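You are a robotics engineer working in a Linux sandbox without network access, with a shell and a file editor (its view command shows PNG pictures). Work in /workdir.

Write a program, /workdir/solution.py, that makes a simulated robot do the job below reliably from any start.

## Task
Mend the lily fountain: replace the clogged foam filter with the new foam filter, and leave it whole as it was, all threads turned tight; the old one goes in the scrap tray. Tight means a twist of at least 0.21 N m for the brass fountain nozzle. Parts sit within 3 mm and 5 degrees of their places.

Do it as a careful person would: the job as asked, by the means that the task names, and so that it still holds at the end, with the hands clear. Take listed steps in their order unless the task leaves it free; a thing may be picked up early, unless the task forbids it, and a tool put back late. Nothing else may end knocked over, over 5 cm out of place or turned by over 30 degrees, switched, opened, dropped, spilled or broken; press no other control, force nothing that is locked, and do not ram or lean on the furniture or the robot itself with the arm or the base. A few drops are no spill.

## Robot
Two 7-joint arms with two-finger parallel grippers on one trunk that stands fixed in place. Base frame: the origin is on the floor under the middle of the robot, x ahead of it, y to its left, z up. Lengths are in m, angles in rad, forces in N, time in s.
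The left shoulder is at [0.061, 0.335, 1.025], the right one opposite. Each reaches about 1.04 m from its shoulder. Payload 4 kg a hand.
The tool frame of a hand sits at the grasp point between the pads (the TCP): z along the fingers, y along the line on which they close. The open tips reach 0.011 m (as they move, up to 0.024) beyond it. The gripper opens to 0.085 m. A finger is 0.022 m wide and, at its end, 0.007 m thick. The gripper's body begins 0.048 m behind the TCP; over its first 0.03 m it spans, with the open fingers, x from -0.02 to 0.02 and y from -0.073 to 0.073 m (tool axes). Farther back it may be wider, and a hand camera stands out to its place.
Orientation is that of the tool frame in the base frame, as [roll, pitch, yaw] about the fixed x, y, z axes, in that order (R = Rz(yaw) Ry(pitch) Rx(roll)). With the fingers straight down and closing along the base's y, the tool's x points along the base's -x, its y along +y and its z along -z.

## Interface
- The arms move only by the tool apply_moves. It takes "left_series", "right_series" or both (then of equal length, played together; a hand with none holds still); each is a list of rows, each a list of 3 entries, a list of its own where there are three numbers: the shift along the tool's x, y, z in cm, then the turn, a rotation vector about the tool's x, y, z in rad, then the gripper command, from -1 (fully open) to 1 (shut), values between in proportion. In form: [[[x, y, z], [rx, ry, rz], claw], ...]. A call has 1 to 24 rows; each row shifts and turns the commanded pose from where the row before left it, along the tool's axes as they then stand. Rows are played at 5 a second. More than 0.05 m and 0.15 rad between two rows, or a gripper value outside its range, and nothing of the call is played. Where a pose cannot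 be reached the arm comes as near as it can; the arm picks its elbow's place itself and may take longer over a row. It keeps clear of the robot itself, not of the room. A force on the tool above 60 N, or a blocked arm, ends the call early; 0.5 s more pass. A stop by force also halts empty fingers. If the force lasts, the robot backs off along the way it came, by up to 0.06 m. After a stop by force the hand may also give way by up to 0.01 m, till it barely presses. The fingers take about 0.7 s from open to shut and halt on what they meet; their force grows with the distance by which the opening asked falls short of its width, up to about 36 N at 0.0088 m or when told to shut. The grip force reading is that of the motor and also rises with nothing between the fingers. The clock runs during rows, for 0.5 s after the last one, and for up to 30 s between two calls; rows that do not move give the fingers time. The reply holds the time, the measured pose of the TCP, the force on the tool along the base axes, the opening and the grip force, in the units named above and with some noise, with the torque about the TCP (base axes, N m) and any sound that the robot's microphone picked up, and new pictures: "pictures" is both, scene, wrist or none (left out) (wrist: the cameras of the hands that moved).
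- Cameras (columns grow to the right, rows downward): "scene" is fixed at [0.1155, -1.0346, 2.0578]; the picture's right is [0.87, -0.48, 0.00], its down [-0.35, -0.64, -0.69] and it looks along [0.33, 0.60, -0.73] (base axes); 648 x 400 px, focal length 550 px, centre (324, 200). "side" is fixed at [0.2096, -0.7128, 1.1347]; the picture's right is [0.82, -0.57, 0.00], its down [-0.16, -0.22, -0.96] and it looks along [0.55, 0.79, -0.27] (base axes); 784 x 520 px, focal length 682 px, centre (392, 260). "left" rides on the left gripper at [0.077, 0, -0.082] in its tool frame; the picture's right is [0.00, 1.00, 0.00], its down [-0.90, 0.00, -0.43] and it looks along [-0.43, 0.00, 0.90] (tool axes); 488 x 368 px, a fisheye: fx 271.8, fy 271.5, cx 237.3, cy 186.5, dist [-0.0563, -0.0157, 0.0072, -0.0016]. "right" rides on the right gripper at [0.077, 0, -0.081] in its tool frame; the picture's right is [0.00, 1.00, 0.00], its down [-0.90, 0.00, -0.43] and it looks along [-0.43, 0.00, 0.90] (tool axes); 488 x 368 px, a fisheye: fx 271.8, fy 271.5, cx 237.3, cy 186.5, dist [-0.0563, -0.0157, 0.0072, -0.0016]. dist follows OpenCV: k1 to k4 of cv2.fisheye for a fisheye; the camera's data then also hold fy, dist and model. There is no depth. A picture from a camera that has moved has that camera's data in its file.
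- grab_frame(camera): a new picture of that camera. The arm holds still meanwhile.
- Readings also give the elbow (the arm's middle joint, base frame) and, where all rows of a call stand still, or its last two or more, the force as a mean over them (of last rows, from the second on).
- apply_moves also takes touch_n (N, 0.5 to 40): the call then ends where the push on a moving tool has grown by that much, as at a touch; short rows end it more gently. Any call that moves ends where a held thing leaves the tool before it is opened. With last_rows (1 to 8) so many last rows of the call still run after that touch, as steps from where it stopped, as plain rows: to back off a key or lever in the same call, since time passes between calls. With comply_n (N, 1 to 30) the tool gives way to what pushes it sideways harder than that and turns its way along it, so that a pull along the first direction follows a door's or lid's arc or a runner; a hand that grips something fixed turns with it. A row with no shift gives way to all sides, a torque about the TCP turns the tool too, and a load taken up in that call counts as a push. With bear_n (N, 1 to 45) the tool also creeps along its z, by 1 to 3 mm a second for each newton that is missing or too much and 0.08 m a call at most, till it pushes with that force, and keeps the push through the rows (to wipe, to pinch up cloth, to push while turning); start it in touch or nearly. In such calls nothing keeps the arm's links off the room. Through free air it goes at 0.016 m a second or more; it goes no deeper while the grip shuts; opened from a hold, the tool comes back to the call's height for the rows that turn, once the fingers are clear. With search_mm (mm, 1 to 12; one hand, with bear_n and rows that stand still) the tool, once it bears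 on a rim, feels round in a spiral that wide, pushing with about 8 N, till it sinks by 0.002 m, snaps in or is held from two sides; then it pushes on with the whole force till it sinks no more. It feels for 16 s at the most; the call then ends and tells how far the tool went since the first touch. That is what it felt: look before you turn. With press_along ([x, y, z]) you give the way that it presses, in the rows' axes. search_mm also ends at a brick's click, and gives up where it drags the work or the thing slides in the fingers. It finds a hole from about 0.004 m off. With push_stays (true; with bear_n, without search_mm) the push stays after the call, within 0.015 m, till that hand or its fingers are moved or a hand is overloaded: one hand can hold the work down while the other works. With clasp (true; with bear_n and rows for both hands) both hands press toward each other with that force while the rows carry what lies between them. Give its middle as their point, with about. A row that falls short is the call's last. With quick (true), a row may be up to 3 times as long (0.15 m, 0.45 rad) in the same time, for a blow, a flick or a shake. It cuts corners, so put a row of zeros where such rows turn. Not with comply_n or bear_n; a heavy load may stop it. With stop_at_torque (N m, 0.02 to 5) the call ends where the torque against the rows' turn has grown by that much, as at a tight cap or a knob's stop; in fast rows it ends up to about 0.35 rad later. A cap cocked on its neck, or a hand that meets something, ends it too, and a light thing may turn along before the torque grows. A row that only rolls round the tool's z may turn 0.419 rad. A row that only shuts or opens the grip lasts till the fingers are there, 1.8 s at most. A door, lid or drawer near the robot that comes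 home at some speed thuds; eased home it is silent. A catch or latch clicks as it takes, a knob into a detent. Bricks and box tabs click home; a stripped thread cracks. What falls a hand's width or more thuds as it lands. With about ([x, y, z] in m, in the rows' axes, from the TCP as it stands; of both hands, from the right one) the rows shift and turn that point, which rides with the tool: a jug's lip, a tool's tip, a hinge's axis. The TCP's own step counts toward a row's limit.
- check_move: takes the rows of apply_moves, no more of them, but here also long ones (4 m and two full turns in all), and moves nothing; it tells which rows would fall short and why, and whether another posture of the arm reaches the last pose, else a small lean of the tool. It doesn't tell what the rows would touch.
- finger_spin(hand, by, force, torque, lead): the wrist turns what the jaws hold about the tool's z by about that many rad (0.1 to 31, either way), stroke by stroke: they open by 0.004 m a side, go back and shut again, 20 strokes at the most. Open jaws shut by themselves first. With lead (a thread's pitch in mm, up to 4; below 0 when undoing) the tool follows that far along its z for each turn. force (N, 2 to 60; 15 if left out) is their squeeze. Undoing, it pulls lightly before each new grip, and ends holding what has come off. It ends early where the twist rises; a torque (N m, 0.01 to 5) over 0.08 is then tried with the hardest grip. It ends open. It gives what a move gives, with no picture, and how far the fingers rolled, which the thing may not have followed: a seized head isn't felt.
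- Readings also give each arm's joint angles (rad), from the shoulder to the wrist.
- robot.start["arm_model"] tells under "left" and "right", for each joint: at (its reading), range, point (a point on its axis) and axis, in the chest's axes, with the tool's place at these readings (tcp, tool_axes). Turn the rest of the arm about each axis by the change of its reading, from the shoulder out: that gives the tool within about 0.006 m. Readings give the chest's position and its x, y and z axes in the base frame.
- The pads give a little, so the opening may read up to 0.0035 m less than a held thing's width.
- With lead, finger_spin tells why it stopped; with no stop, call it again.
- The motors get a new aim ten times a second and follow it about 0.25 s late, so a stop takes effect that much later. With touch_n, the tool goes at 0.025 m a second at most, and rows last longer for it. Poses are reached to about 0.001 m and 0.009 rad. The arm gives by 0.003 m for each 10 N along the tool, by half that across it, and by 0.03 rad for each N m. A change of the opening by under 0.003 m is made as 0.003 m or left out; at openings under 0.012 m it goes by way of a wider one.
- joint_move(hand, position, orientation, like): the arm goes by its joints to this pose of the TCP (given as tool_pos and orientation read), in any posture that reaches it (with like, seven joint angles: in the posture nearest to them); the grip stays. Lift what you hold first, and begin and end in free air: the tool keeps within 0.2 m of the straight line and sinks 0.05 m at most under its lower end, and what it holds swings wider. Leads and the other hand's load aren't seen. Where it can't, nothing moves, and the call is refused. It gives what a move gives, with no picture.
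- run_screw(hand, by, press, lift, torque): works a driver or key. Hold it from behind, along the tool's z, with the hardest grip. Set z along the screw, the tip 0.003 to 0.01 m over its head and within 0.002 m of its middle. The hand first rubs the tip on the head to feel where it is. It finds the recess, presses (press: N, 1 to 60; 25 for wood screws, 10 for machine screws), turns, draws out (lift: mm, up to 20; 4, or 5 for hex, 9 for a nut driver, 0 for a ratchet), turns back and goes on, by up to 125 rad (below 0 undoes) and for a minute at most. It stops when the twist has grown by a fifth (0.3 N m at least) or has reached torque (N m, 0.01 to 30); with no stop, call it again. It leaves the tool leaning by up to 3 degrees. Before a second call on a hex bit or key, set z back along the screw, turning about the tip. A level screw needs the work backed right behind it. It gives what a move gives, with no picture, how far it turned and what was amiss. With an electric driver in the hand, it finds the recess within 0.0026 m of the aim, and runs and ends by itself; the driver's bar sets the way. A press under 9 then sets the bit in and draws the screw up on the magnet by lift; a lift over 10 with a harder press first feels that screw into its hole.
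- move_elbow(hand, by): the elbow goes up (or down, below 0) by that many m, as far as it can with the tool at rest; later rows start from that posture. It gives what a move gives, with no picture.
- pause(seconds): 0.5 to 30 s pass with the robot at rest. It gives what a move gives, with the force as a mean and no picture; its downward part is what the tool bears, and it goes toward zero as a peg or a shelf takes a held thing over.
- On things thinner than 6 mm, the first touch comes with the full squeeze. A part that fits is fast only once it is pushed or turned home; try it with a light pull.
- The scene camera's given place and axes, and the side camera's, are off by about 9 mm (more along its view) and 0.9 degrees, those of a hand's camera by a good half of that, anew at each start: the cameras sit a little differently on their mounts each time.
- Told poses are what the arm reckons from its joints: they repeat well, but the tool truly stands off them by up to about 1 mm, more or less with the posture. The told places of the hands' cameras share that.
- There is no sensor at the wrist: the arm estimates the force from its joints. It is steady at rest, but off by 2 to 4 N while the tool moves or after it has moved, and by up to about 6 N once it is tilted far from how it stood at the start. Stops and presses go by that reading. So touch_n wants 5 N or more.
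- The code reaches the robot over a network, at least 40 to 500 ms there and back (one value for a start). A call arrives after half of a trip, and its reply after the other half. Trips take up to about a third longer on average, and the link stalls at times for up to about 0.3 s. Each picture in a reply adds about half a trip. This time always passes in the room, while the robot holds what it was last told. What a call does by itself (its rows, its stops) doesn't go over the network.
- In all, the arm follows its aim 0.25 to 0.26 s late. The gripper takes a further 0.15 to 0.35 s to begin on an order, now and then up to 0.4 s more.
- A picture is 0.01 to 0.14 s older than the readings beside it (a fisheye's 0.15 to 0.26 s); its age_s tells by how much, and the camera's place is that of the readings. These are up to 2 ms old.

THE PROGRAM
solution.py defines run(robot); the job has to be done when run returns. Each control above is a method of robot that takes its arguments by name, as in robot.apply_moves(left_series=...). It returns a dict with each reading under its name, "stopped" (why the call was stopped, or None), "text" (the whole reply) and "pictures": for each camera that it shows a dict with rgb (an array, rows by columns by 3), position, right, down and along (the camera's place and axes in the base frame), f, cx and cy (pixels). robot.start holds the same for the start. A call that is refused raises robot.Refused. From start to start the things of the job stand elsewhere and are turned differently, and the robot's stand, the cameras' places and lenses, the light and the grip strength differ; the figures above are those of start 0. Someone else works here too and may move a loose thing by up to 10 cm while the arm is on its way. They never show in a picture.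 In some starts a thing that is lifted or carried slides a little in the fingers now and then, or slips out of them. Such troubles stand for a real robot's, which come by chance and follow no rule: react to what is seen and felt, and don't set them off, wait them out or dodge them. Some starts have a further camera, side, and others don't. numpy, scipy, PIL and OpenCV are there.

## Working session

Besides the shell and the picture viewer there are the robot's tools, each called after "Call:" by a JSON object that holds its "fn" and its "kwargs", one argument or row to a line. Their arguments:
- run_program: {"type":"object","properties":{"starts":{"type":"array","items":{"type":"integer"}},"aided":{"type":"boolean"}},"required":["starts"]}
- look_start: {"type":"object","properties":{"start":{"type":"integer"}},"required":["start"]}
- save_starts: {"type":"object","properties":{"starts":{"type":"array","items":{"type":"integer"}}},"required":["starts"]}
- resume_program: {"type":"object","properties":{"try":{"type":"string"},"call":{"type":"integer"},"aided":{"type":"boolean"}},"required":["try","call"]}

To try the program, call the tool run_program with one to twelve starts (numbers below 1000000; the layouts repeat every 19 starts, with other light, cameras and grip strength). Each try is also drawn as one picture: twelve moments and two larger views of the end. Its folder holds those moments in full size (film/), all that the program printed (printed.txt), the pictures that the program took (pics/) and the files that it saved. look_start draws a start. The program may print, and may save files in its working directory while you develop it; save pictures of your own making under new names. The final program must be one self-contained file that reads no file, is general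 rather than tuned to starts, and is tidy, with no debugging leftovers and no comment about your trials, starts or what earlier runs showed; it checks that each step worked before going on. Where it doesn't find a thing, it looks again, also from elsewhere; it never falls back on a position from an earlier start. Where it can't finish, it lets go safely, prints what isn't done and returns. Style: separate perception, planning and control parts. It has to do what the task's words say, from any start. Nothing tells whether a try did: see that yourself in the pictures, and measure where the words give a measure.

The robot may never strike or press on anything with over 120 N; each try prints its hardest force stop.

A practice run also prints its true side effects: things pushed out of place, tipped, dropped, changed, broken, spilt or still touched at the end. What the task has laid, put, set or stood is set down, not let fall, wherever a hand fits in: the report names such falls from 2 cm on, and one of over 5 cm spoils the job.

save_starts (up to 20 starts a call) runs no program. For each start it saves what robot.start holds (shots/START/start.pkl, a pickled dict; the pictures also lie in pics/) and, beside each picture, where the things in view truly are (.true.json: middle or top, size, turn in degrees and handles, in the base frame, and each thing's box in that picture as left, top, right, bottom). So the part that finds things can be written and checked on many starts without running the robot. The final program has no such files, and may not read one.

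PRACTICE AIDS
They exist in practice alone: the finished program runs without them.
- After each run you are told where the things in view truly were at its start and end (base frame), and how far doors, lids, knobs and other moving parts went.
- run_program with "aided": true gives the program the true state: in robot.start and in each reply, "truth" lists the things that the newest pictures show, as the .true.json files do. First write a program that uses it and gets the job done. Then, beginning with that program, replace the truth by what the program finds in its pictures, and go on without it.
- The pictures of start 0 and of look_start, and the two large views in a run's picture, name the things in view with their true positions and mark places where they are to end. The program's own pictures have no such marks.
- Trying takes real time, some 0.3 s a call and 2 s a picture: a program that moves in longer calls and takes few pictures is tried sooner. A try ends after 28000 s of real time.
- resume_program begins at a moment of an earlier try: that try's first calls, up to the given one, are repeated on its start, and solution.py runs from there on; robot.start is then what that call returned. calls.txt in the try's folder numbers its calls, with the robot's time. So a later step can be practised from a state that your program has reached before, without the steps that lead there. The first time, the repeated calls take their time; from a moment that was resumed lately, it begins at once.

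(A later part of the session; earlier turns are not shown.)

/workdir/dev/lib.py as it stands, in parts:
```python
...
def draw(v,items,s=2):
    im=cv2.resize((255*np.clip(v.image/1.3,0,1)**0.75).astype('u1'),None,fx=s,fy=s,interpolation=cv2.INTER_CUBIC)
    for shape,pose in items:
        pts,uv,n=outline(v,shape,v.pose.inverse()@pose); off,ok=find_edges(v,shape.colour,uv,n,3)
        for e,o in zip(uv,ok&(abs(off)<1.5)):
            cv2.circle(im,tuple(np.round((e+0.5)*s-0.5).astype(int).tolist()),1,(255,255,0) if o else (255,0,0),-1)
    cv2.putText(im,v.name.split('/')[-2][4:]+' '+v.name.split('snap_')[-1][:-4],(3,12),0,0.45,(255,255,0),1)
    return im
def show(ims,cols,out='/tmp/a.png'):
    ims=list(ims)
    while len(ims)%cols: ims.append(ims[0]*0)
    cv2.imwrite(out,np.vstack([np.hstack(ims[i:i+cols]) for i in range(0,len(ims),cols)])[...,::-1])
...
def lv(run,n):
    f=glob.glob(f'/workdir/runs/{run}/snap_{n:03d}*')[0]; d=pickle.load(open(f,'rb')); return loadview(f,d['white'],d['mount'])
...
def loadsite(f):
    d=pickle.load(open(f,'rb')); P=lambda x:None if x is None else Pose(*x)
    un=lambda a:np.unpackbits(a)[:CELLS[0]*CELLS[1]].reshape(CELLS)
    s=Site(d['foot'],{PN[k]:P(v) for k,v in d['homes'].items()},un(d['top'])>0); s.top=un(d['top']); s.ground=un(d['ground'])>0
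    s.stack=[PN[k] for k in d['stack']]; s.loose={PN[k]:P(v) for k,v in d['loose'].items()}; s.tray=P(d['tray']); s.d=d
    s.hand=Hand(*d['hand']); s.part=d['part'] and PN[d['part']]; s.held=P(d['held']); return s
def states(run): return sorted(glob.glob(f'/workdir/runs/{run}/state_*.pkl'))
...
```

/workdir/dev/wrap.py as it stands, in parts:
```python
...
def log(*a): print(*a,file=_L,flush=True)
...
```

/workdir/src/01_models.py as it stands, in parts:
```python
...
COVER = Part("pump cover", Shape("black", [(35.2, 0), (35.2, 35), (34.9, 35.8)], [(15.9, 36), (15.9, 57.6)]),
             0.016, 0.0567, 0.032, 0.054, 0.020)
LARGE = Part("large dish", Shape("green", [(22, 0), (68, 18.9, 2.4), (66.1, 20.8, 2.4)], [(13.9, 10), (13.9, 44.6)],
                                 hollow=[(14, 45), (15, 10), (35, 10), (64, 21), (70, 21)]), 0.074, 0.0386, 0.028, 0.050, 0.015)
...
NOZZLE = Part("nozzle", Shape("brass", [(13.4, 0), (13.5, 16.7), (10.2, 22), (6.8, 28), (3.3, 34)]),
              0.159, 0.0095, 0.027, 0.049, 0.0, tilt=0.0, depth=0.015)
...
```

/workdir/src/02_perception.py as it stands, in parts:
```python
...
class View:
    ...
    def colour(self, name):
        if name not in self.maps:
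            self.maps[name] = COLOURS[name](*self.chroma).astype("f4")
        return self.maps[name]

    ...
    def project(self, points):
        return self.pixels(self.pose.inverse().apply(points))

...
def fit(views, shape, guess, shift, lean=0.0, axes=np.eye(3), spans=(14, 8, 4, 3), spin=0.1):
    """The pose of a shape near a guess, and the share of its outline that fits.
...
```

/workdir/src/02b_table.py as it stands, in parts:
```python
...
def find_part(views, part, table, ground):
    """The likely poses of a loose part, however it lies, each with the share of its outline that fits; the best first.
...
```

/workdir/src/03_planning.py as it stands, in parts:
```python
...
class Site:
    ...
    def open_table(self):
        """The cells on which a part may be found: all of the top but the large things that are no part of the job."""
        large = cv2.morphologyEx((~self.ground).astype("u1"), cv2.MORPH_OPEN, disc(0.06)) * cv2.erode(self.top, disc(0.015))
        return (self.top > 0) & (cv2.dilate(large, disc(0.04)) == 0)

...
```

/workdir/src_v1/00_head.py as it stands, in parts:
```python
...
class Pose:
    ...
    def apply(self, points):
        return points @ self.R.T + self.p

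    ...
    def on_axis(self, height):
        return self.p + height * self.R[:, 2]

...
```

```bash
cd /workdir; cat > dev/ev.sh <<'E'
#!/bin/bash
# ev.sh run [max]: the events after the first drop or loss
n=$(grep -n 'DROP\|!step' runs/$1/log.txt | head -1 | cut -d: -f1); sed -n "$n,\$p" runs/$1/log.txt | grep 'find_part\|=inspect\|STEP\|!step\|=still\|=check_load\|TOUCH\|changed by' | sed 's/loose.*//; s/ q \[.*//; s/  */ /g; s/stack.*//' | cut -c1-150 | head -${2:-20}
E
chmod +x dev/ev.sh; for s in 1 10 13 14; do echo == $s; dev/ev.sh 018_start$s 14; done; cat > /tmp/v.py <<'E'
exec(open('dev/lib.py').read())
ims=[]
for run,part in (('018_start1',NOZZLE),('018_start10',LARGE),('018_start13',COVER),('018_start14',COVER)):
    L=open(f'runs/{run}/log.txt').read().split('\n'); i=[k for k,l in enumerate(L) if '=inspect' in l][0]; ns=[int(l.split()[1]) for l in L[:i] if l.startswith('   snap')][-3:]
    ims+=[draw(lv(run,n),[],1) for n in ns]
show([cv2.resize(i,None,fx=0.8,fy=0.8,interpolation=cv2.INTER_AREA) for i in ims],3)
E
python3 /tmp/v.py
```

```text
== 1
 !step Lost()
 find_part in search: [([550.0, -98.0, 757.0], 1.75, 0.86), ([631.0, 185.0, 888.0], 1.05, 0.21), ([772.0, 46.0, 744.0], 0.76, 0.25)]
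 find_part in inspect: [([547.0, -96.0, 762.0], 2.17, 0.91)]
 =inspect nozzle True guess err [1.3 1.2 2.4] lean 100/124 final err [ 0.8 1.3 -0. ] lean 124/124
 =step STEP call 95 hold None 
 !step Failure("the nozzle can't be reached")
 =step STEP call 104 hold None 
 find_part in search: [([550.0, -98.0, 757.0], 1.73, 0.82), ([755.0, 181.0, 766.0], 2.09, 0.23), ([640.0, 186.0, 889.0], 1.0, 0.14)]
 find_part in inspect: [([547.0, -97.0, 762.0], 2.17, 0.94)]
 =inspect nozzle True guess err [1.1 1.2 2.1] lean 99/124 final err [0.9 1.2 0. ] lean 124/124
 =step STEP call 126 hold None 
 !step Failure("the nozzle can't be reached")
 =step STEP call 135 hold None 
 find_part in search: [([549.0, -98.0, 758.0], 1.78, 0.82), ([640.0, 185.0, 888.0], 0.97, 0.18), ([778.0, 187.0, 741.0], 0.59, 0.23)]
== 10
 !step Lost()
 find_part in search: [([616.0, 217.0, 816.0], 2.27, 0.93), ([735.0, 145.0, 870.0], 0.46, 0.15)]
 find_part in inspect: [([595.0, 239.0, 793.0], 0.89, 0.75)]
 =inspect large dish True guess err [ 2.3 1.8 -2. ] lean 130/130 final err [ 4.3 -1.8 3.4] lean 51/130
 =step STEP call 141 hold None 
 =still_there large dish True err [ 4. -1.9 4.1] lean 50/130
#146 275s lower>shift 8 7 [0.6175, 0.2146, 0.8409] F [0.7, 0.2, 1.1] w 0.05 0.5
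 !step Failure("the fingers don't get round the large dish")
 =step STEP call 156 hold None 
 find_part in search: [([616.0, 217.0, 816.0], 2.28, 0.93)]
 find_part in inspect: [([595.0, 239.0, 793.0], 0.88, 0.75)]
 =inspect large dish True guess err [ 1.7 1.4 -2.9] lean 131/130 final err [ 3.4 -1.8 3. ] lean 50/130
 =step STEP call 178 hold None 
 =still_there large dish True err [ 3.3 -2.1 3.8] lean 50/130
== 13
 !step Lost()
 find_part in search: [([597.0, 159.0, 874.0], 1.14, 0.49), ([569.0, 161.0, 822.0], 1.31, 0.28), ([600.0, 137.0, 784.0], 1.27, 0.23)]
 find_part in inspect: [([600.0, 178.0, 853.0], 0.11, 0.26), ([633.0, 148.0, 755.0], 0.35, 0.14)]
 =inspect pump cover False guess err [-0.4 2.4 0.6] lean 65/61 final 
 find_part in inspect: [([605.0, 205.0, 860.0], 1.36, 0.19), ([618.0, 165.0, 827.0], 0.38, 0.16)]
 =inspect pump cover False guess err [ -4.3 -10.8 -55.1] lean 75/61 final 
 find_part in search: [([600.0, 181.0, 854.0], 0.02, 0.21), ([627.0, 154.0, 893.0], 0.09, 0.07)]
 find_part in inspect: [([586.0, 193.0, 872.0], 1.45, 0.19), ([632.0, 154.0, 832.0], 1.39, 0.18), ([641.0, 174.0, 773.0], 1.08, 0.16)]
 =inspect pump cover False guess err [ 1. -1.4 -2.6] lean 1/61 final 
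 =check_load clogged filter held [13.2 -0. 21.7] tilt 0.75 err [-0.1 -0.4 -0. ] lean 0/0
 =step STEP call 219 hold clogged filter 
 =check_load clogged filter held [13.6 -0. 22. ] tilt 0.75 err [-0.6 0.6 0. ] lean 37/37
 =check_load clogged filter held [13.1 0.1 22.1] tilt 0.75 err [-0.1 -0.1 -0.6] lean 0/0
 =step STEP call 236 hold None 
== 14
 !step Lost()
 find_part in search: [([654.0, 54.0, 797.0], 1.6, 0.53), ([606.0, 38.0, 772.0], 1.59, 0.36), ([584.0, 102.0, 777.0], 1.45, 0.15)]
 find_part in inspect: [([658.0, 50.0, 780.0], 1.58, 0.3), ([599.0, 64.0, 766.0], 0.3, 0.21)]
 =inspect pump cover False guess err [ 0.3 0.2 -2.3] lean 92/93 final 
 find_part in inspect: [([638.0, 71.0, 780.0], 1.52, 0.19)]
 =inspect pump cover False guess err [ -8.2 10.1 -26.3] lean 91/93 final 
 find_part in search: [([653.0, 40.0, 772.0], 1.51, 0.21), ([576.0, 87.0, 773.0], 1.69, 0.21), ([687.0, 139.0, 916.0], 0.0, 0.0)]
 find_part in inspect: [([587.0, 26.0, 778.0], 1.38, 0.21), ([639.0, 74.0, 781.0], 1.48, 0.16)]
 =inspect pump cover False guess err [ 0. -11.3 -24.5] lean 86/93 final 
 find_part in inspect: [([642.0, 54.0, 798.0], 1.45, 0.23), ([585.0, 86.0, 784.0], 1.87, 0.18)]
 =inspect pump cover False guess err [-49.6 3.4 -28. ] lean 97/93 final 
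 =check_load clogged filter held [13.9 0. 21.9] tilt 0.75 err [ 0.3 0.6 -0.5] lean 0/0
 =step STEP call 218 hold clogged filter 
 =check_load clogged filter held [13.9 0. 21.9] tilt 0.75 err [-1. 0.8 -0.7] lean 26/26
```

View /tmp/a.png

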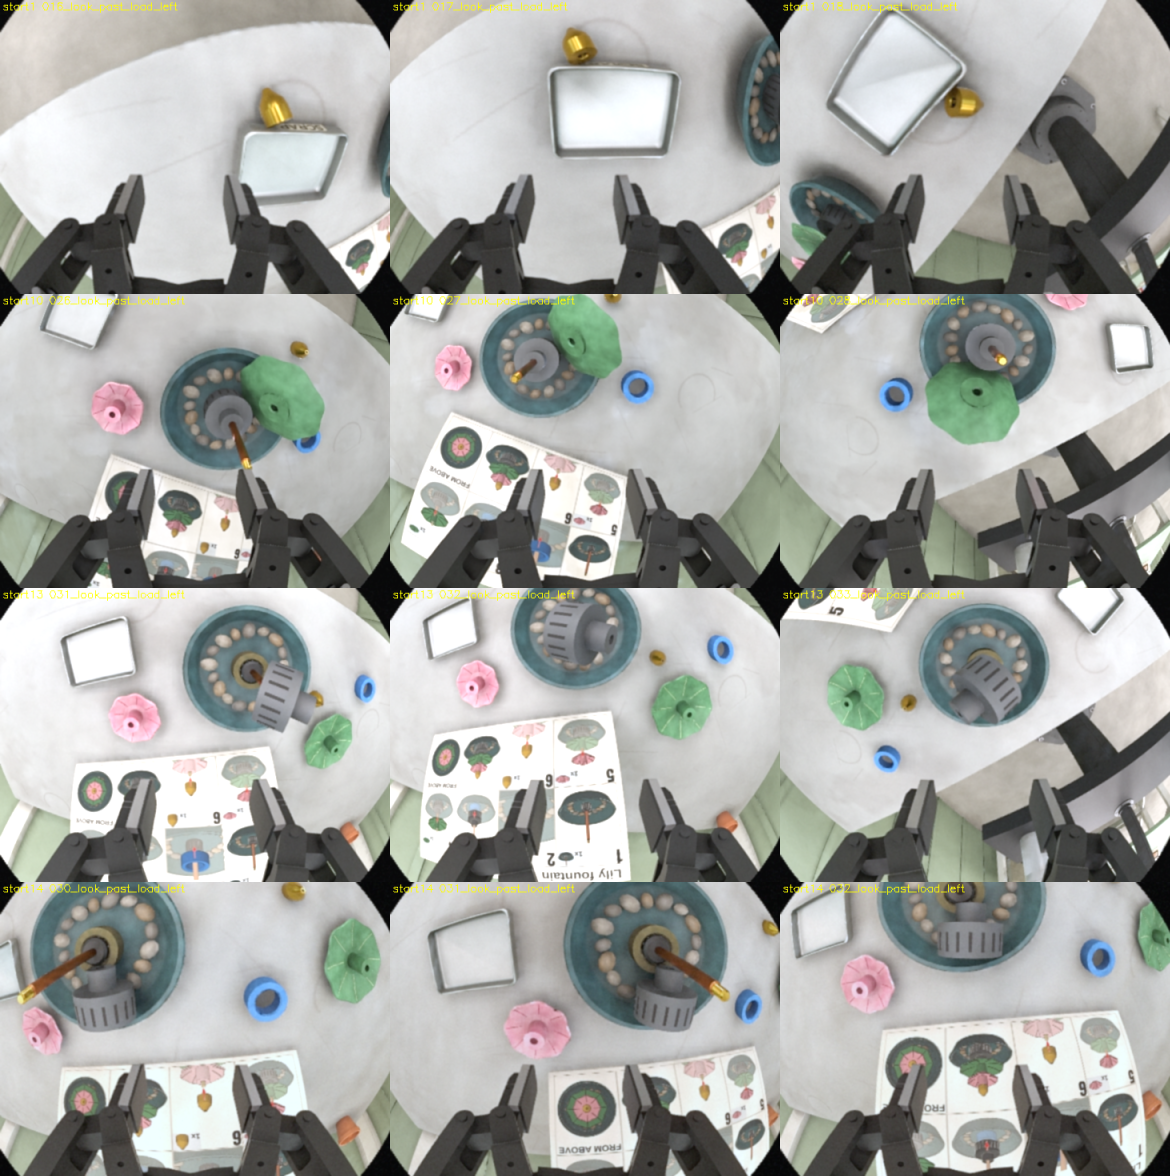

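```bash
cd /workdir; cat > /tmp/v.py <<'E'
exec(open('dev/lib.py').read())
ims=[]
for run,far,ns in (('018_start13',(27,28,29),(30,31,32,33)),('018_start14',(26,27,28),(29,30,31,32))):
    L=open(f'runs/{run}/log.txt').read().split('\n'); i=[k for k,l in enumerate(L) if 'find_part in search' in l][0]; far=[int(l.split()[1]) for l in L[:i] if l.startswith('   snap')][-3:]
    i=[k for k,l in enumerate(L) if '=inspect' in l][0]; ns=[n for n in [int(l.split()[1]) for l in L[:i] if l.startswith('   snap')][-4:] if n>far[-1]]
    s=loadsite(states(run)[0]); g=find_part([lv(run,n) for n in far],COVER,s.table,s.open_table())[0][0]
    vs=[lv(run,n) for n in ns]; p,u=fit(vs,COVER.shape,g,0.005,0.2); print(run,ns,u,p.lean,(p.on_axis(0.0288)-vs[0].truth[COVER]['centre'])*1000)
    for v in vs[1:3]:
        ims+=[draw(v,[(COVER.shape,p)],1),cv2.cvtColor((v.colour('black')*255).astype('u1'),cv2.COLOR_GRAY2RGB)]
        m=np.zeros(v.hidden.shape,'u1'); cv2.fillConvexPoly(m,cv2.convexHull(v.project(p.apply(COVER.shape.pieces[0])).astype('i4')),1); m=cv2.erode(m,np.ones((5,5)))>0
        print([np.percentile(c[m],[5,50,95]).round(2).tolist() for c in v.chroma[:3]])
show([cv2.resize(i,None,fx=0.7,fy=0.7,interpolation=cv2.INTER_AREA) for i in ims],4)
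E
python3 /tmp/v.py
```

```text
018_start13 [30, 31, 32, 33] 0.3951612903225806 1.0694351518833454 [ 0.4  1.2 -0.6]
[[-0.04, -0.01, 0.02], [0.01, 0.05, 0.06], [0.39, 0.69, 0.84]]
[[-0.06, -0.02, 0.01], [0.02, 0.05, 0.06], [0.32, 0.51, 0.75]]
018_start14 [30, 31, 32] 0.4657039711191336 1.6216073374951872 [ 0.1  0.3 -0.3]
[[-0.03, -0.01, 0.03], [-0.02, 0.03, 0.05], [0.22, 0.43, 0.6]]
[[-0.03, -0.01, 0.03], [-0.0, 0.03, 0.06], [0.33, 0.54, 0.63]]
```

View /tmp/a.png

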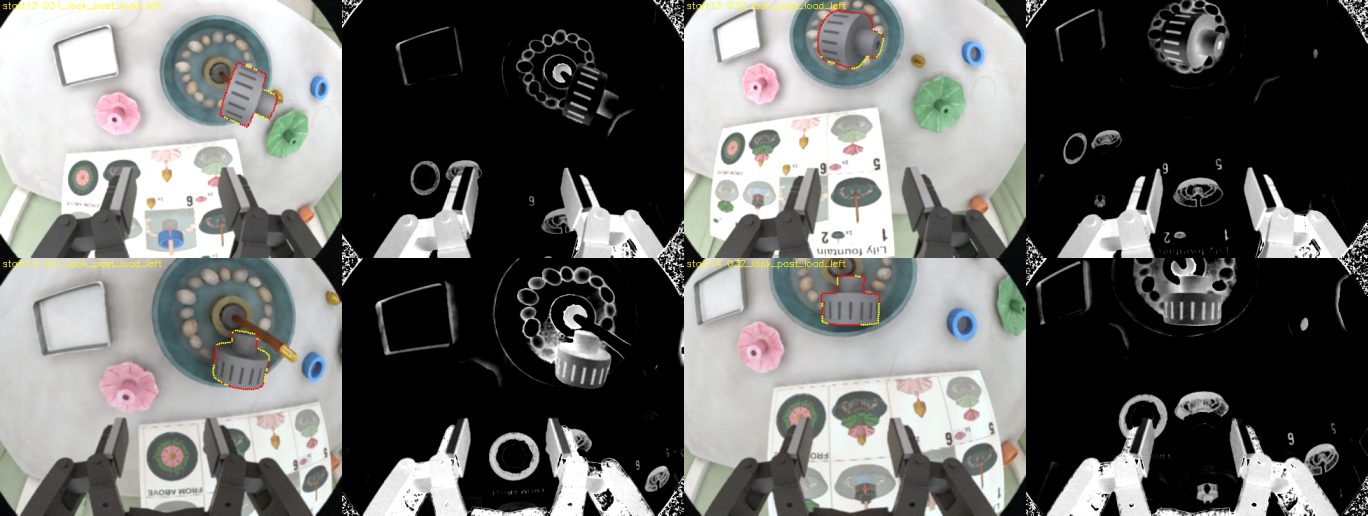

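```bash
cd /workdir; ls; wc -l src/*; cat mk.sh; cat dev/drops.json; ls runs | tail -15
```

```text
dev
lg.sh
mk.sh
pics
runs
shots
solution.py
src
src_v1
start0
   86 src/00_head.py
  116 src/01_models.py
  267 src/02_perception.py
  135 src/02b_table.py
  363 src/03_planning.py
  394 src/04_control.py
  368 src/05_job.py
 1729 total
#!/bin/bash
# mk.sh [extra dev files...]: builds solution.py from src (plus dev-only additions)
cd /workdir; cat src/0*.py "$@" > solution.py; python3 -c "import ast;ast.parse(open('solution.py').read())" && wc -l solution.py; python3 -m pyflakes solution.py 2>/dev/null | head
{"0":{"part":"nozzle","row":2},"1":{"part":"nozzle","row":4},"3":{"part":"nozzle","row":6},
"4":{"part":"small","row":1},"5":{"part":"small","row":3},"8":{"part":"small","row":5},
"10":{"part":"large","row":1},"11":{"part":"large","row":3},"12":{"part":"large","row":5},
"13":{"part":"pump","row":1},"14":{"part":"pump","row":3},"15":{"part":"nozzle","row":1}}
015_start96
015_start97
015_start99
018_start0
018_start1
018_start10
018_start11
018_start12
018_start13
018_start14
018_start15
018_start3
018_start4
018_start5
018_start8
```

```bash
cd /workdir; cat src/00_head.py src/01_models.py src/02_perception.py
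```

```text
"""Mend the lily fountain: change its foam filter and put it together again.

The file has four parts: what is known of the things (models), perception, planning and control.
Lengths are in m and angles in rad, in the robot's base frame unless said otherwise.
"""
import copy
import itertools
import math
from dataclasses import dataclass, field, replace
from functools import cached_property, lru_cache

import cv2
import numpy as np
from scipy import ndimage
from scipy.optimize import least_squares
from scipy.spatial.transform import Rotation

UP = np.array([0.0, 0.0, 1.0])


class Failure(Exception):
    """A step of the job could not be done."""


class Lost(Exception):
    """The held part has left the fingers."""


def rot(vector):
    return Rotation.from_rotvec(vector).as_matrix()


def rotvec(matrix):
    return Rotation.from_matrix(matrix).as_rotvec()


def heading(angle):
    return np.array([math.cos(angle), math.sin(angle), 0.0])


def bearing(vector):
    return math.atan2(vector[1], vector[0])


def wrap(angle, period=2 * math.pi):
    return (angle + period / 2) % period - period / 2


def flat(vector):
    return np.array([vector[0], vector[1], 0.0])


def norm(vector):
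    return float(np.linalg.norm(vector))


@dataclass
class Pose:
    """A rigid placement. A part's origin is the middle of its foot, its z the axis of its bore."""
    p: np.ndarray
    R: np.ndarray = field(default_factory=lambda: np.eye(3))

    def __matmul__(self, other):
        return Pose(self.p + self.R @ other.p, self.R @ other.R)

    def inverse(self):
        return Pose(-self.R.T @ self.p, self.R.T)

    def apply(self, points):
        return points @ self.R.T + self.p

    def moved(self, shift):
        return Pose(self.p + shift, self.R)

    def turned(self, vector, about):
        turn = rot(vector)
        return Pose(about + turn @ (self.p - about), turn @ self.R)

    def on_axis(self, height):
        return self.p + height * self.R[:, 2]

    @property
    def lean(self):
        return math.acos(np.clip(self.R[2, 2], -1, 1))



# ------------------------------------------------------------------------------------- models

class Shape:
    """A round body made of convex pieces, each given by its rings.

    A ring is (radius, height) in mm; a third figure is the depth of the eight lobes of a rim.
    A hollow body also has the rings of its upper face, from the axis outward.
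    """
    STEPS = 64

    def __init__(self, colour, *pieces, hollow=None):
        angles = np.linspace(0, 2 * math.pi, self.STEPS, endpoint=False)

        def ring(radius, height, lobes=0.0):
            radii = radius + lobes * np.cos(8 * angles)
            return np.c_[radii * np.cos(angles), radii * np.sin(angles), np.full(self.STEPS, height)] / 1000

        self.colour = colour
        self.hollow = None if hollow is None else np.array(hollow).T / 1000
        self.pieces = [np.vstack([ring(*r) for r in piece]) for piece in pieces]
        self.points = np.vstack(self.pieces)
        self.height = self.points[:, 2].max()
        self.radius = np.hypot(*self.points[:, :2].T).max()
        self.lobed = any(len(r) > 2 for piece in pieces for r in piece)

    def squashed(self, width):
        """The shape pressed to this width along its y."""
        shape = copy.copy(self)
        shape.pieces = [piece * (1, min(width / 2 / self.radius, 1), 1) for piece in self.pieces]
        return shape


@dataclass(frozen=True, eq=False)
class Part:
    name: str
    shape: Shape
    seat: float            # height of its foot over the table when it sits on the fountain
    hold: float            # height on its axis at which the pads take it
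    width: float           # its diameter there
    opening: float         # of the fingers that come to take it
    squeeze: float         # the opening asked for to hold it
    tilt: float = 0.75     # the hand leans this much, so that the pipe passes in front of its body
    depth: float = 0.0073  # how far beyond the TCP the pads hold it
    soft: bool = False


BASIN = Shape("teal", [(78, 0), (87.6, 15), (94.6, 30), (101.1, 43.1), (100.3, 45)],    # with the pump's core and the pipe
              hollow=[(5, 171), (6, 45), (17, 45), (18, 16), (35, 16), (36, 8), (78, 8), (81, 25), (90, 30), (91, 45), (102, 45)])
OLD = Part("clogged filter", Shape("brown", [(28, 0), (28, 24)]), 0.016, 0.0197, 0.056, 0.070, 0.048, soft=True)
NEW = Part("new filter", Shape("blue", [(28, 0), (28, 24)]), 0.016, 0.0197, 0.056, 0.070, 0.046, soft=True)
COVER = Part("pump cover", Shape("black", [(35.2, 0), (35.2, 35), (34.9, 35.8)], [(15.9, 36), (15.9, 57.6)]),
             0.016, 0.0567, 0.032, 0.054, 0.020)
LARGE = Part("large dish", Shape("green", [(22, 0), (68, 18.9, 2.4), (66.1, 20.8, 2.4)], [(13.9, 10), (13.9, 44.6)],
                                 hollow=[(14, 45), (15, 10), (35, 10), (64, 21), (70, 21)]), 0.074, 0.0386, 0.028, 0.050, 0.015)
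SMALL = Part("small dish", Shape("pink", [(23, 0), (23, 6)], [(23, 6), (46, 19.1, 1.5), (44.2, 20.9, 1.5)], [(14, 10), (14, 39.9)],
                                 hollow=[(14, 40), (15, 10), (24, 10), (43, 21), (47, 21)]), 0.119, 0.0346, 0.028, 0.050, 0.015)
NOZZLE = Part("nozzle", Shape("brass", [(13.4, 0), (13.5, 16.7), (10.2, 22), (6.8, 28), (3.3, 34)]),
              0.159, 0.0095, 0.027, 0.049, 0.0, tilt=0.0, depth=0.015)
FOUND = (OLD, COVER, LARGE, SMALL, NOZZLE)    # on the pipe from the bottom up
MENDED = (NEW, COVER, LARGE, SMALL, NOZZLE)

PIPE_TOP, CORE_TOP = 0.171, 0.045
THREAD_PITCH = 0.00125
TRAY = (0.13, 0.10, 0.022)
TRAY_FLOOR = 0.004

SHOULDER = np.array([0.061, 0.335, 1.025])    # of the left arm, which does the work
UPPER_ARM, FOREARM, WRIST_TO_TCP = 0.4208, 0.3143, 0.31
FULL_OPENING = 0.085
CAMERA = np.array([0.077, 0, -0.082])         # in the tool frame
HAND_BODY = np.array([                        # boxes in the tool frame: palm, wrist and camera
    [(-0.022, -0.042, -0.13), (0.022, 0.042, -0.048)],
    [(-0.055, -0.040, -0.115), (0.045, 0.040, -0.077)],
    [(-0.045, -0.045, -0.21), (0.082, 0.045, -0.133)],
    [(0.040, -0.022, -0.133), (0.080, 0.022, -0.085)],
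    [(0.075, -0.022, -0.102), (0.097, 0.022, -0.078)]])


def finger_boxes(width):
    """Boxes in the tool frame that hold the pads and their links at this opening."""
    half, tip = width / 2, 0.024 - 0.013 * (width / FULL_OPENING) ** 2
    one_side = ((0.011, half, half + 0.008, tip - 0.038, tip),
                (0.011, half, half + 0.018, tip - 0.045, tip - 0.022),
                (0.014, half + 0.002, half + 0.031, tip - 0.060, tip - 0.038),
                (0.020, 0.012, max(0.062, half + 0.031), -0.09, tip - 0.055))
    return np.array([[(-x, side * y0, z0), (x, side * y1, z1)] for side in (-1, 1) for x, y0, y1, z0, z1 in one_side])


@dataclass(frozen=True)
class Hand:
    """A pose of the hand whose fingers close along a level line.

    The fingers point straight down at tilt 0 and lean toward the azimuth as the tilt grows; the
    camera is then underneath. The azimuth isn't wrapped, so it also tells how the wrist is wound.
    """
    p: np.ndarray
    azimuth: float
    tilt: float

    @cached_property
    def pose(self):
        return Pose(self.p, rot(self.azimuth * UP) @ rot([0, -self.tilt, 0]) @ np.diag([-1.0, 1.0, -1.0]))

    def moved(self, shift):
        return replace(self, p=self.p + shift)

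    def toward(self, other, share):
        return Hand(self.p + share * (other.p - self.p), self.azimuth + share * (other.azimuth - self.azimuth),
                    self.tilt + share * (other.tilt - self.tilt))


def outward(point):
    """The azimuth from the shoulder to a point."""
    return bearing(point - SHOULDER)


# --------------------------------------------------------------------------------- perception

def ramp(x, zero, one):
    return np.clip((x - zero) / (one - zero), 0, 1)


# How well a pixel fits each colour, from log(red / green), log(blue / green), its brightness
# and whether its red alone is overexposed, which washes out pink.
COLOURS = {
    "blue": lambda a, b, v, glare: ramp(a, -0.2, -0.35) * ramp(b, 0.2, 0.33),
    "teal": lambda a, b, v, glare: ramp(a, -0.1, -0.22) * ramp(abs(b - 0.02), 0.2, 0.13),
    "green": lambda a, b, v, glare: ramp(a, -0.17, -0.3) * ramp(b, -0.12, -0.22),
    "pink": lambda a, b, v, glare: np.maximum(ramp(a, 0.15, 0.3) * ramp(b, -0.08, 0.0), glare * ramp(b, 0.03, 0.07)),
    "brass": lambda a, b, v, glare: ramp(b, -0.35, -0.6) * ramp(a, 0.0, 0.1) * ramp(v, 0.08, 0.14),
    "brown": lambda a, b, v, glare: ramp(abs(a - 0.1), 0.16, 0.09) * ramp(abs(b + 0.52), 0.26, 0.17),
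    "black": lambda a, b, v, glare: ramp(np.hypot(a, b + 0.03), 0.22, 0.13) * ramp(v, 0.7, 0.2),
}


def table_white(rgb):
    """The colour of the pale surface that fills most of a picture from above."""
    pixels = rgb[40:230, 60:430].reshape(-1, 3).astype(float)
    bright = pixels.mean(1) > np.percentile(pixels.mean(1), 40)
    return np.median(pixels[bright & (np.ptp(pixels, axis=1) < 0.4 * pixels.max(1))], axis=0)


def sample(image, uv):
    return cv2.remap(image, uv[..., 0].astype("f4"), uv[..., 1].astype("f4"), cv2.INTER_LINEAR,
                     borderMode=cv2.BORDER_REPLICATE)


class View:
    """A picture of the hand's fisheye camera. The mount is the error of its told place and axes."""

    def __init__(self, picture, tool, opening, white, mount):
        self.lens, self.tool, self.opening = picture, tool, opening
        left, _, right = np.linalg.svd(np.array([picture["right"], picture["down"], picture["along"]]).T)
        self.told = Pose(np.array(picture["position"]), left @ right)
        rgb = cv2.GaussianBlur(picture["rgb"].astype("f4"), (0, 0), 0.7)
        self.image = (rgb + 2) / (white + 2).astype("f4")
        log, glare = np.log(self.image), ramp(rgb[..., 0], 238, 248) * ramp(rgb[..., 0] - rgb[..., 1], 5, 12)
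        self.chroma = (log[..., 0] - log[..., 1], log[..., 2] - log[..., 1], self.image.max(2), glare)
        self.maps = {}
        self.remount(mount)

    def camera(self, mount):
        return self.told @ Pose(mount[:3], rot(mount[3:6]))

    def remount(self, mount):
        self.pose = self.camera(mount)
        rows, columns = np.indices(self.image.shape[:2])
        self.hidden = np.hypot(columns - self.lens["cx"], rows - self.lens["cy"]) > 0.96 * self.lens["f"]
        for box in finger_boxes(self.opening):
            self.hide(self.tool.apply(np.array(list(itertools.product(*box.T)))))

    def hide(self, points):
        """Leaves out what lies behind the convex hull of these points."""
        mask = np.zeros(self.hidden.shape, "u1")
        cv2.fillConvexPoly(mask, cv2.convexHull(np.round(self.project(points)).astype("i4")), 1)
        self.hidden |= cv2.dilate(mask, np.ones((9, 9), "u1")) > 0

    def colour(self, name):
        if name not in self.maps:
            self.maps[name] = COLOURS[name](*self.chroma).astype("f4")
        return self.maps[name]

    def distorted(self, angle):
        return angle * np.polyval([*self.lens["dist"][::-1], 1], np.minimum(angle, 1.3) ** 2)

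    def pixels(self, points):
        """Projects points given in the camera's frame."""
        radius = np.hypot(points[..., 0], points[..., 1]) + 1e-12
        scale = self.distorted(np.arctan2(radius, points[..., 2])) / radius
        return np.stack([self.lens["cx"] + self.lens["f"] * scale * points[..., 0],
                         self.lens["cy"] + self.lens["fy"] * scale * points[..., 1]], -1)

    def project(self, points):
        return self.pixels(self.pose.inverse().apply(points))

    def sees(self, uv):
        height, width = self.hidden.shape
        u, v = np.round(uv).astype(int).reshape(-1, 2).T
        seen = (u >= 3) & (u < width - 3) & (v >= 3) & (v < height - 3)
        seen[seen] = ~self.hidden[v[seen], u[seen]]
        return seen.reshape(uv.shape[:-1])

    def ray(self, u, v):
        x, y = (u - self.lens["cx"]) / self.lens["f"], (v - self.lens["cy"]) / self.lens["fy"]
        angles = np.linspace(0, 1.3, 261)
        angle = np.interp(math.hypot(x, y), self.distorted(angles), angles)
        return self.pose.R @ (math.sin(angle) * heading(math.atan2(y, x)) + math.cos(angle) * UP)

    def patches(self, colour, most=4):
        """The rays through the largest patches of a colour."""
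        mask = ((self.colour(colour) > 0.5) & ~self.hidden).astype("u1")
        _, _, stats, middles = cv2.connectedComponentsWithStats(cv2.morphologyEx(mask, cv2.MORPH_OPEN, np.ones((3, 3))))
        order = 1 + np.argsort(-stats[1:, cv2.CC_STAT_AREA])
        return [self.ray(*middles[i]) for i in order[:most] if stats[i, cv2.CC_STAT_AREA] >= 20]


def outline(view, shape, placed):
    """Points along the visible outline of a shape placed in the camera's frame.

    Returns them in the shape's frame, as pixels, and their outward normals in the picture.
    """
    loops = []
    for piece in shape.pieces:
        uv = view.pixels(placed.apply(piece))
        hull = cv2.convexHull(uv.astype("f4"), returnPoints=False)[:, 0]
        hull = np.r_[hull, hull[0]]
        arc = np.r_[0, np.cumsum(np.linalg.norm(np.diff(uv[hull], axis=0), axis=1))]
        along = np.linspace(0, arc[-1], int(np.clip(arc[-1] / 3, 16, 220)), endpoint=False)
        k = np.searchsorted(arc, along, side="right") - 1
        share = ((along - arc[k]) / np.maximum(arc[k + 1] - arc[k], 1e-9))[:, None]
        points = piece[hull[k]] * (1 - share) + piece[hull[k + 1]] * share
        edge = view.pixels(placed.apply(points))
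        tangent = np.roll(edge, -1, 0) - np.roll(edge, 1, 0)
        normals = np.c_[tangent[:, 1], -tangent[:, 0]] / (np.linalg.norm(tangent, axis=1)[:, None] + 1e-12)
        on_surface = abs(wrap(hull[k + 1] - hull[k], Shape.STEPS)) <= 2    # no chord from lobe to lobe
        loops.append((points, edge, normals, on_surface))
    kept = []
    for points, edge, normals, keep in loops:
        keep = keep & view.sees(edge)
        for _, other, other_normals, _ in loops:
            if other is not edge:
                keep &= (edge @ other_normals.T - (other * other_normals).sum(1)).max(1) > 1.0
        kept.append((points[keep], edge[keep], normals[keep]))
    return [np.vstack(column) for column in zip(*kept)]


def find_edges(view, colour, uv, normals, span):
    """How many pixels out along each normal the colour ends, and whether it does so within the span."""
    if not len(uv):
        return np.zeros(0), np.zeros(0, bool)
    step = 0.5
    offsets = np.arange(-span - 4, span + 4 + step, step)
    lines = uv[:, None] + offsets[None, :, None] * normals[:, None]
    profile = ndimage.gaussian_filter1d(sample(view.image, lines), 1.2, axis=1)
    slope = np.linalg.norm(np.gradient(profile, axis=1), axis=2)
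    fits = ndimage.uniform_filter1d(sample(view.colour(colour), lines), 5, axis=1)
    contrast = np.roll(fits, 5, 1) - np.roll(fits, -5, 1)
    peak = (slope >= np.roll(slope, 1, 1)) & (slope > np.roll(slope, -1, 1))
    usable = peak & (abs(offsets) <= span) & (contrast > 0.3) & view.sees(lines)
    score = usable * np.sqrt(slope) * contrast * np.exp(-0.5 * (offsets / span) ** 2)
    rows, best = np.arange(len(uv)), np.clip(score.argmax(1), 1, len(offsets) - 2)
    before, at, after = slope[rows, best - 1], slope[rows, best], slope[rows, best + 1]
    between = np.clip(0.5 * (before - after) / np.minimum(before - 2 * at + after, -1e-9), -1, 1)
    return offsets[best] + step * between, score[rows, best] > 0


def refine(layout, sigma, spans):
    """Fits parameters so that the outlines meet the edges in the pictures, from coarse to fine.

    layout(x) lists (view, shape, its pose in the camera's frame); sigma is how far each parameter
    is expected to stray from 0. Returns the parameters and the share of the outlines that fits.
    """
    sigma = np.array(sigma, float)
    x = np.zeros(len(sigma))
    for span in spans:
        matches, total = [], 0
        for view, shape, placed in layout(x):
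            points, uv, normals = outline(view, shape, placed)
            offsets, found = find_edges(view, shape.colour, uv, normals, span)
            matches.append((points[found], (uv + offsets[:, None] * normals)[found], normals[found]))
            total += len(points)

        def misses(x):
            return np.concatenate([((view.pixels(placed.apply(points)) - edges) * normals).sum(1)
                                   for (view, _, placed), (points, edges, normals) in zip(layout(x), matches)])

        for _ in range(3):
            miss = misses(x)
            slopes = np.array([(misses(x + step) - miss) / 1e-3 for step in np.diag(sigma * 1e-3)])
            weighted = slopes / (1 + (miss / max(0.6, span / 5)) ** 2)
            x = x - sigma * np.linalg.solve(weighted @ slopes.T + np.eye(len(x)), weighted @ miss + x / sigma)
    return x, (abs(misses(x)) < 1.5).sum() / max(total, 20)


def fit(views, shape, guess, shift, lean=0.0, axes=np.eye(3), spans=(14, 8, 4, 3), spin=0.1):
    """The pose of a shape near a guess, and the share of its outline that fits.

    shift and lean are the expected errors along the three axes and about them, spin that about its own axis.
    """
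    sigma = np.r_[np.broadcast_to(shift, 3), np.broadcast_to(lean, 3), spin * shape.lobed]
    free = np.flatnonzero(sigma)

    def pose(x):
        full = np.zeros(7)
        full[free] = x
        spun = Pose(guess.p, guess.R @ rot(full[6] * UP))
        return spun.turned(axes @ full[3:6], guess.on_axis(shape.height / 2)).moved(axes @ full[:3])

    def layout(x):
        placed = pose(x)
        return [(view, shape, view.pose.inverse() @ placed) for view in views]

    x, support = refine(layout, sigma[free], spans)
    return pose(x), support


def fit_lobes(views, shape, guess, *limits, trust=0.0):
    """As fit, for a dish that may be turned anyhow about its axis. Another turn than the guessed one has to fit better by trust."""
    fits = [fit(views, shape, Pose(guess.p, guess.R @ rot(k * math.pi / 16 * UP)), *limits) for k in range(4 if shape.lobed else 1)]
    best = max(fits, key=lambda result: result[1])
    return best if best[1] > fits[0][1] + trust else fits[0]


def fit_held(view, part, shape, held):
    """The pose in the tool frame of a part between the pads, which can slide and turn only along them."""
    def near(guess, shift, lean):
        return fit([view], shape, view.tool @ guess, (shift, 0.0005, shift), (0, lean, 0), view.tool.R, (20, 10, 5, 3), spin=0.0)

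    pose, support = near(held, 0.003, 0.05)
    if support < 0.5:
        sunk = (held.moved(view.tool.R.T @ UP * -sink) for sink in (0.0, 0.008))
        guesses = [pose.turned([0, turn, 0], pose.on_axis(part.hold)) for pose in sunk for turn in (-0.35, 0.0, 0.35)]
        other, other_support = max((near(guess, 0.006, 0.2) for guess in guesses), key=lambda result: result[1])
        if other_support > support + 0.15:
            pose, support = other, other_support
    return view.tool.inverse() @ pose, support


def crossings(views, colour):
    """Points where the rays to patches of a colour in two views meet."""
    points = []
    for first, second in itertools.combinations(views, 2):
        for a, b in itertools.product(first.patches(colour), second.patches(colour)):
            s, t = np.linalg.lstsq(np.c_[a, -b], second.pose.p - first.pose.p, rcond=None)[0]
            p, q = first.pose.p + s * a, second.pose.p + t * b
            if a @ b < 0.995 and min(s, t) > 0.05 and norm(p - q) < 0.025:
                points.append((p + q) / 2)
    return points


def find_fountain(views):
    """Roughly where the middle of the whole fountain's foot is, or None."""
    def layout(foot):
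        return [(view, shape, view.pose.inverse() @ Pose(foot + seat * UP)) for view in views
                for shape, seat in ((BASIN, 0.0), (LARGE.shape, LARGE.seat), (SMALL.shape, SMALL.seat))]

    best, best_support = None, 0.2
    for point in crossings(views, SMALL.shape.colour)[:12]:
        guess = point - (SMALL.seat + 0.02) * UP
        shift, support = refine(lambda x: layout(guess + x), [0.02] * 3, (12, 8, 4))
        if support > best_support:
            best, best_support = guess + shift, support
    return best


def calibrate(views, mount, foot, poses):
    """Fits the camera's mount and the fountain's place together, from views of the whole fountain.

    Returns the mount, the foot, the poses of the given parts and the share of the outlines that fits.
    """
    def placed(x):
        return {part: Pose(foot + x[6:9] + part.seat * UP, pose.R @ rot(turn * part.shape.lobed * UP))
                for (part, pose), turn in zip(poses.items(), x[9:])}

    def layout(x):
        things = [(BASIN, Pose(foot + x[6:9]))] + [(part.shape, pose) for part, pose in placed(x).items()]
        cameras = [view.camera(mount + x[:6]).inverse() for view in views]
        return [(view, shape, camera @ pose) for view, camera in zip(views, cameras) for shape, pose in things]

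    x, support = refine(layout, [0.005] * 3 + [0.01] * 3 + [0.01] * 3 + [0.1] * len(poses), (16, 10, 6, 4, 3))
    return mount + x[:6], foot + x[6:9], placed(x), support
```

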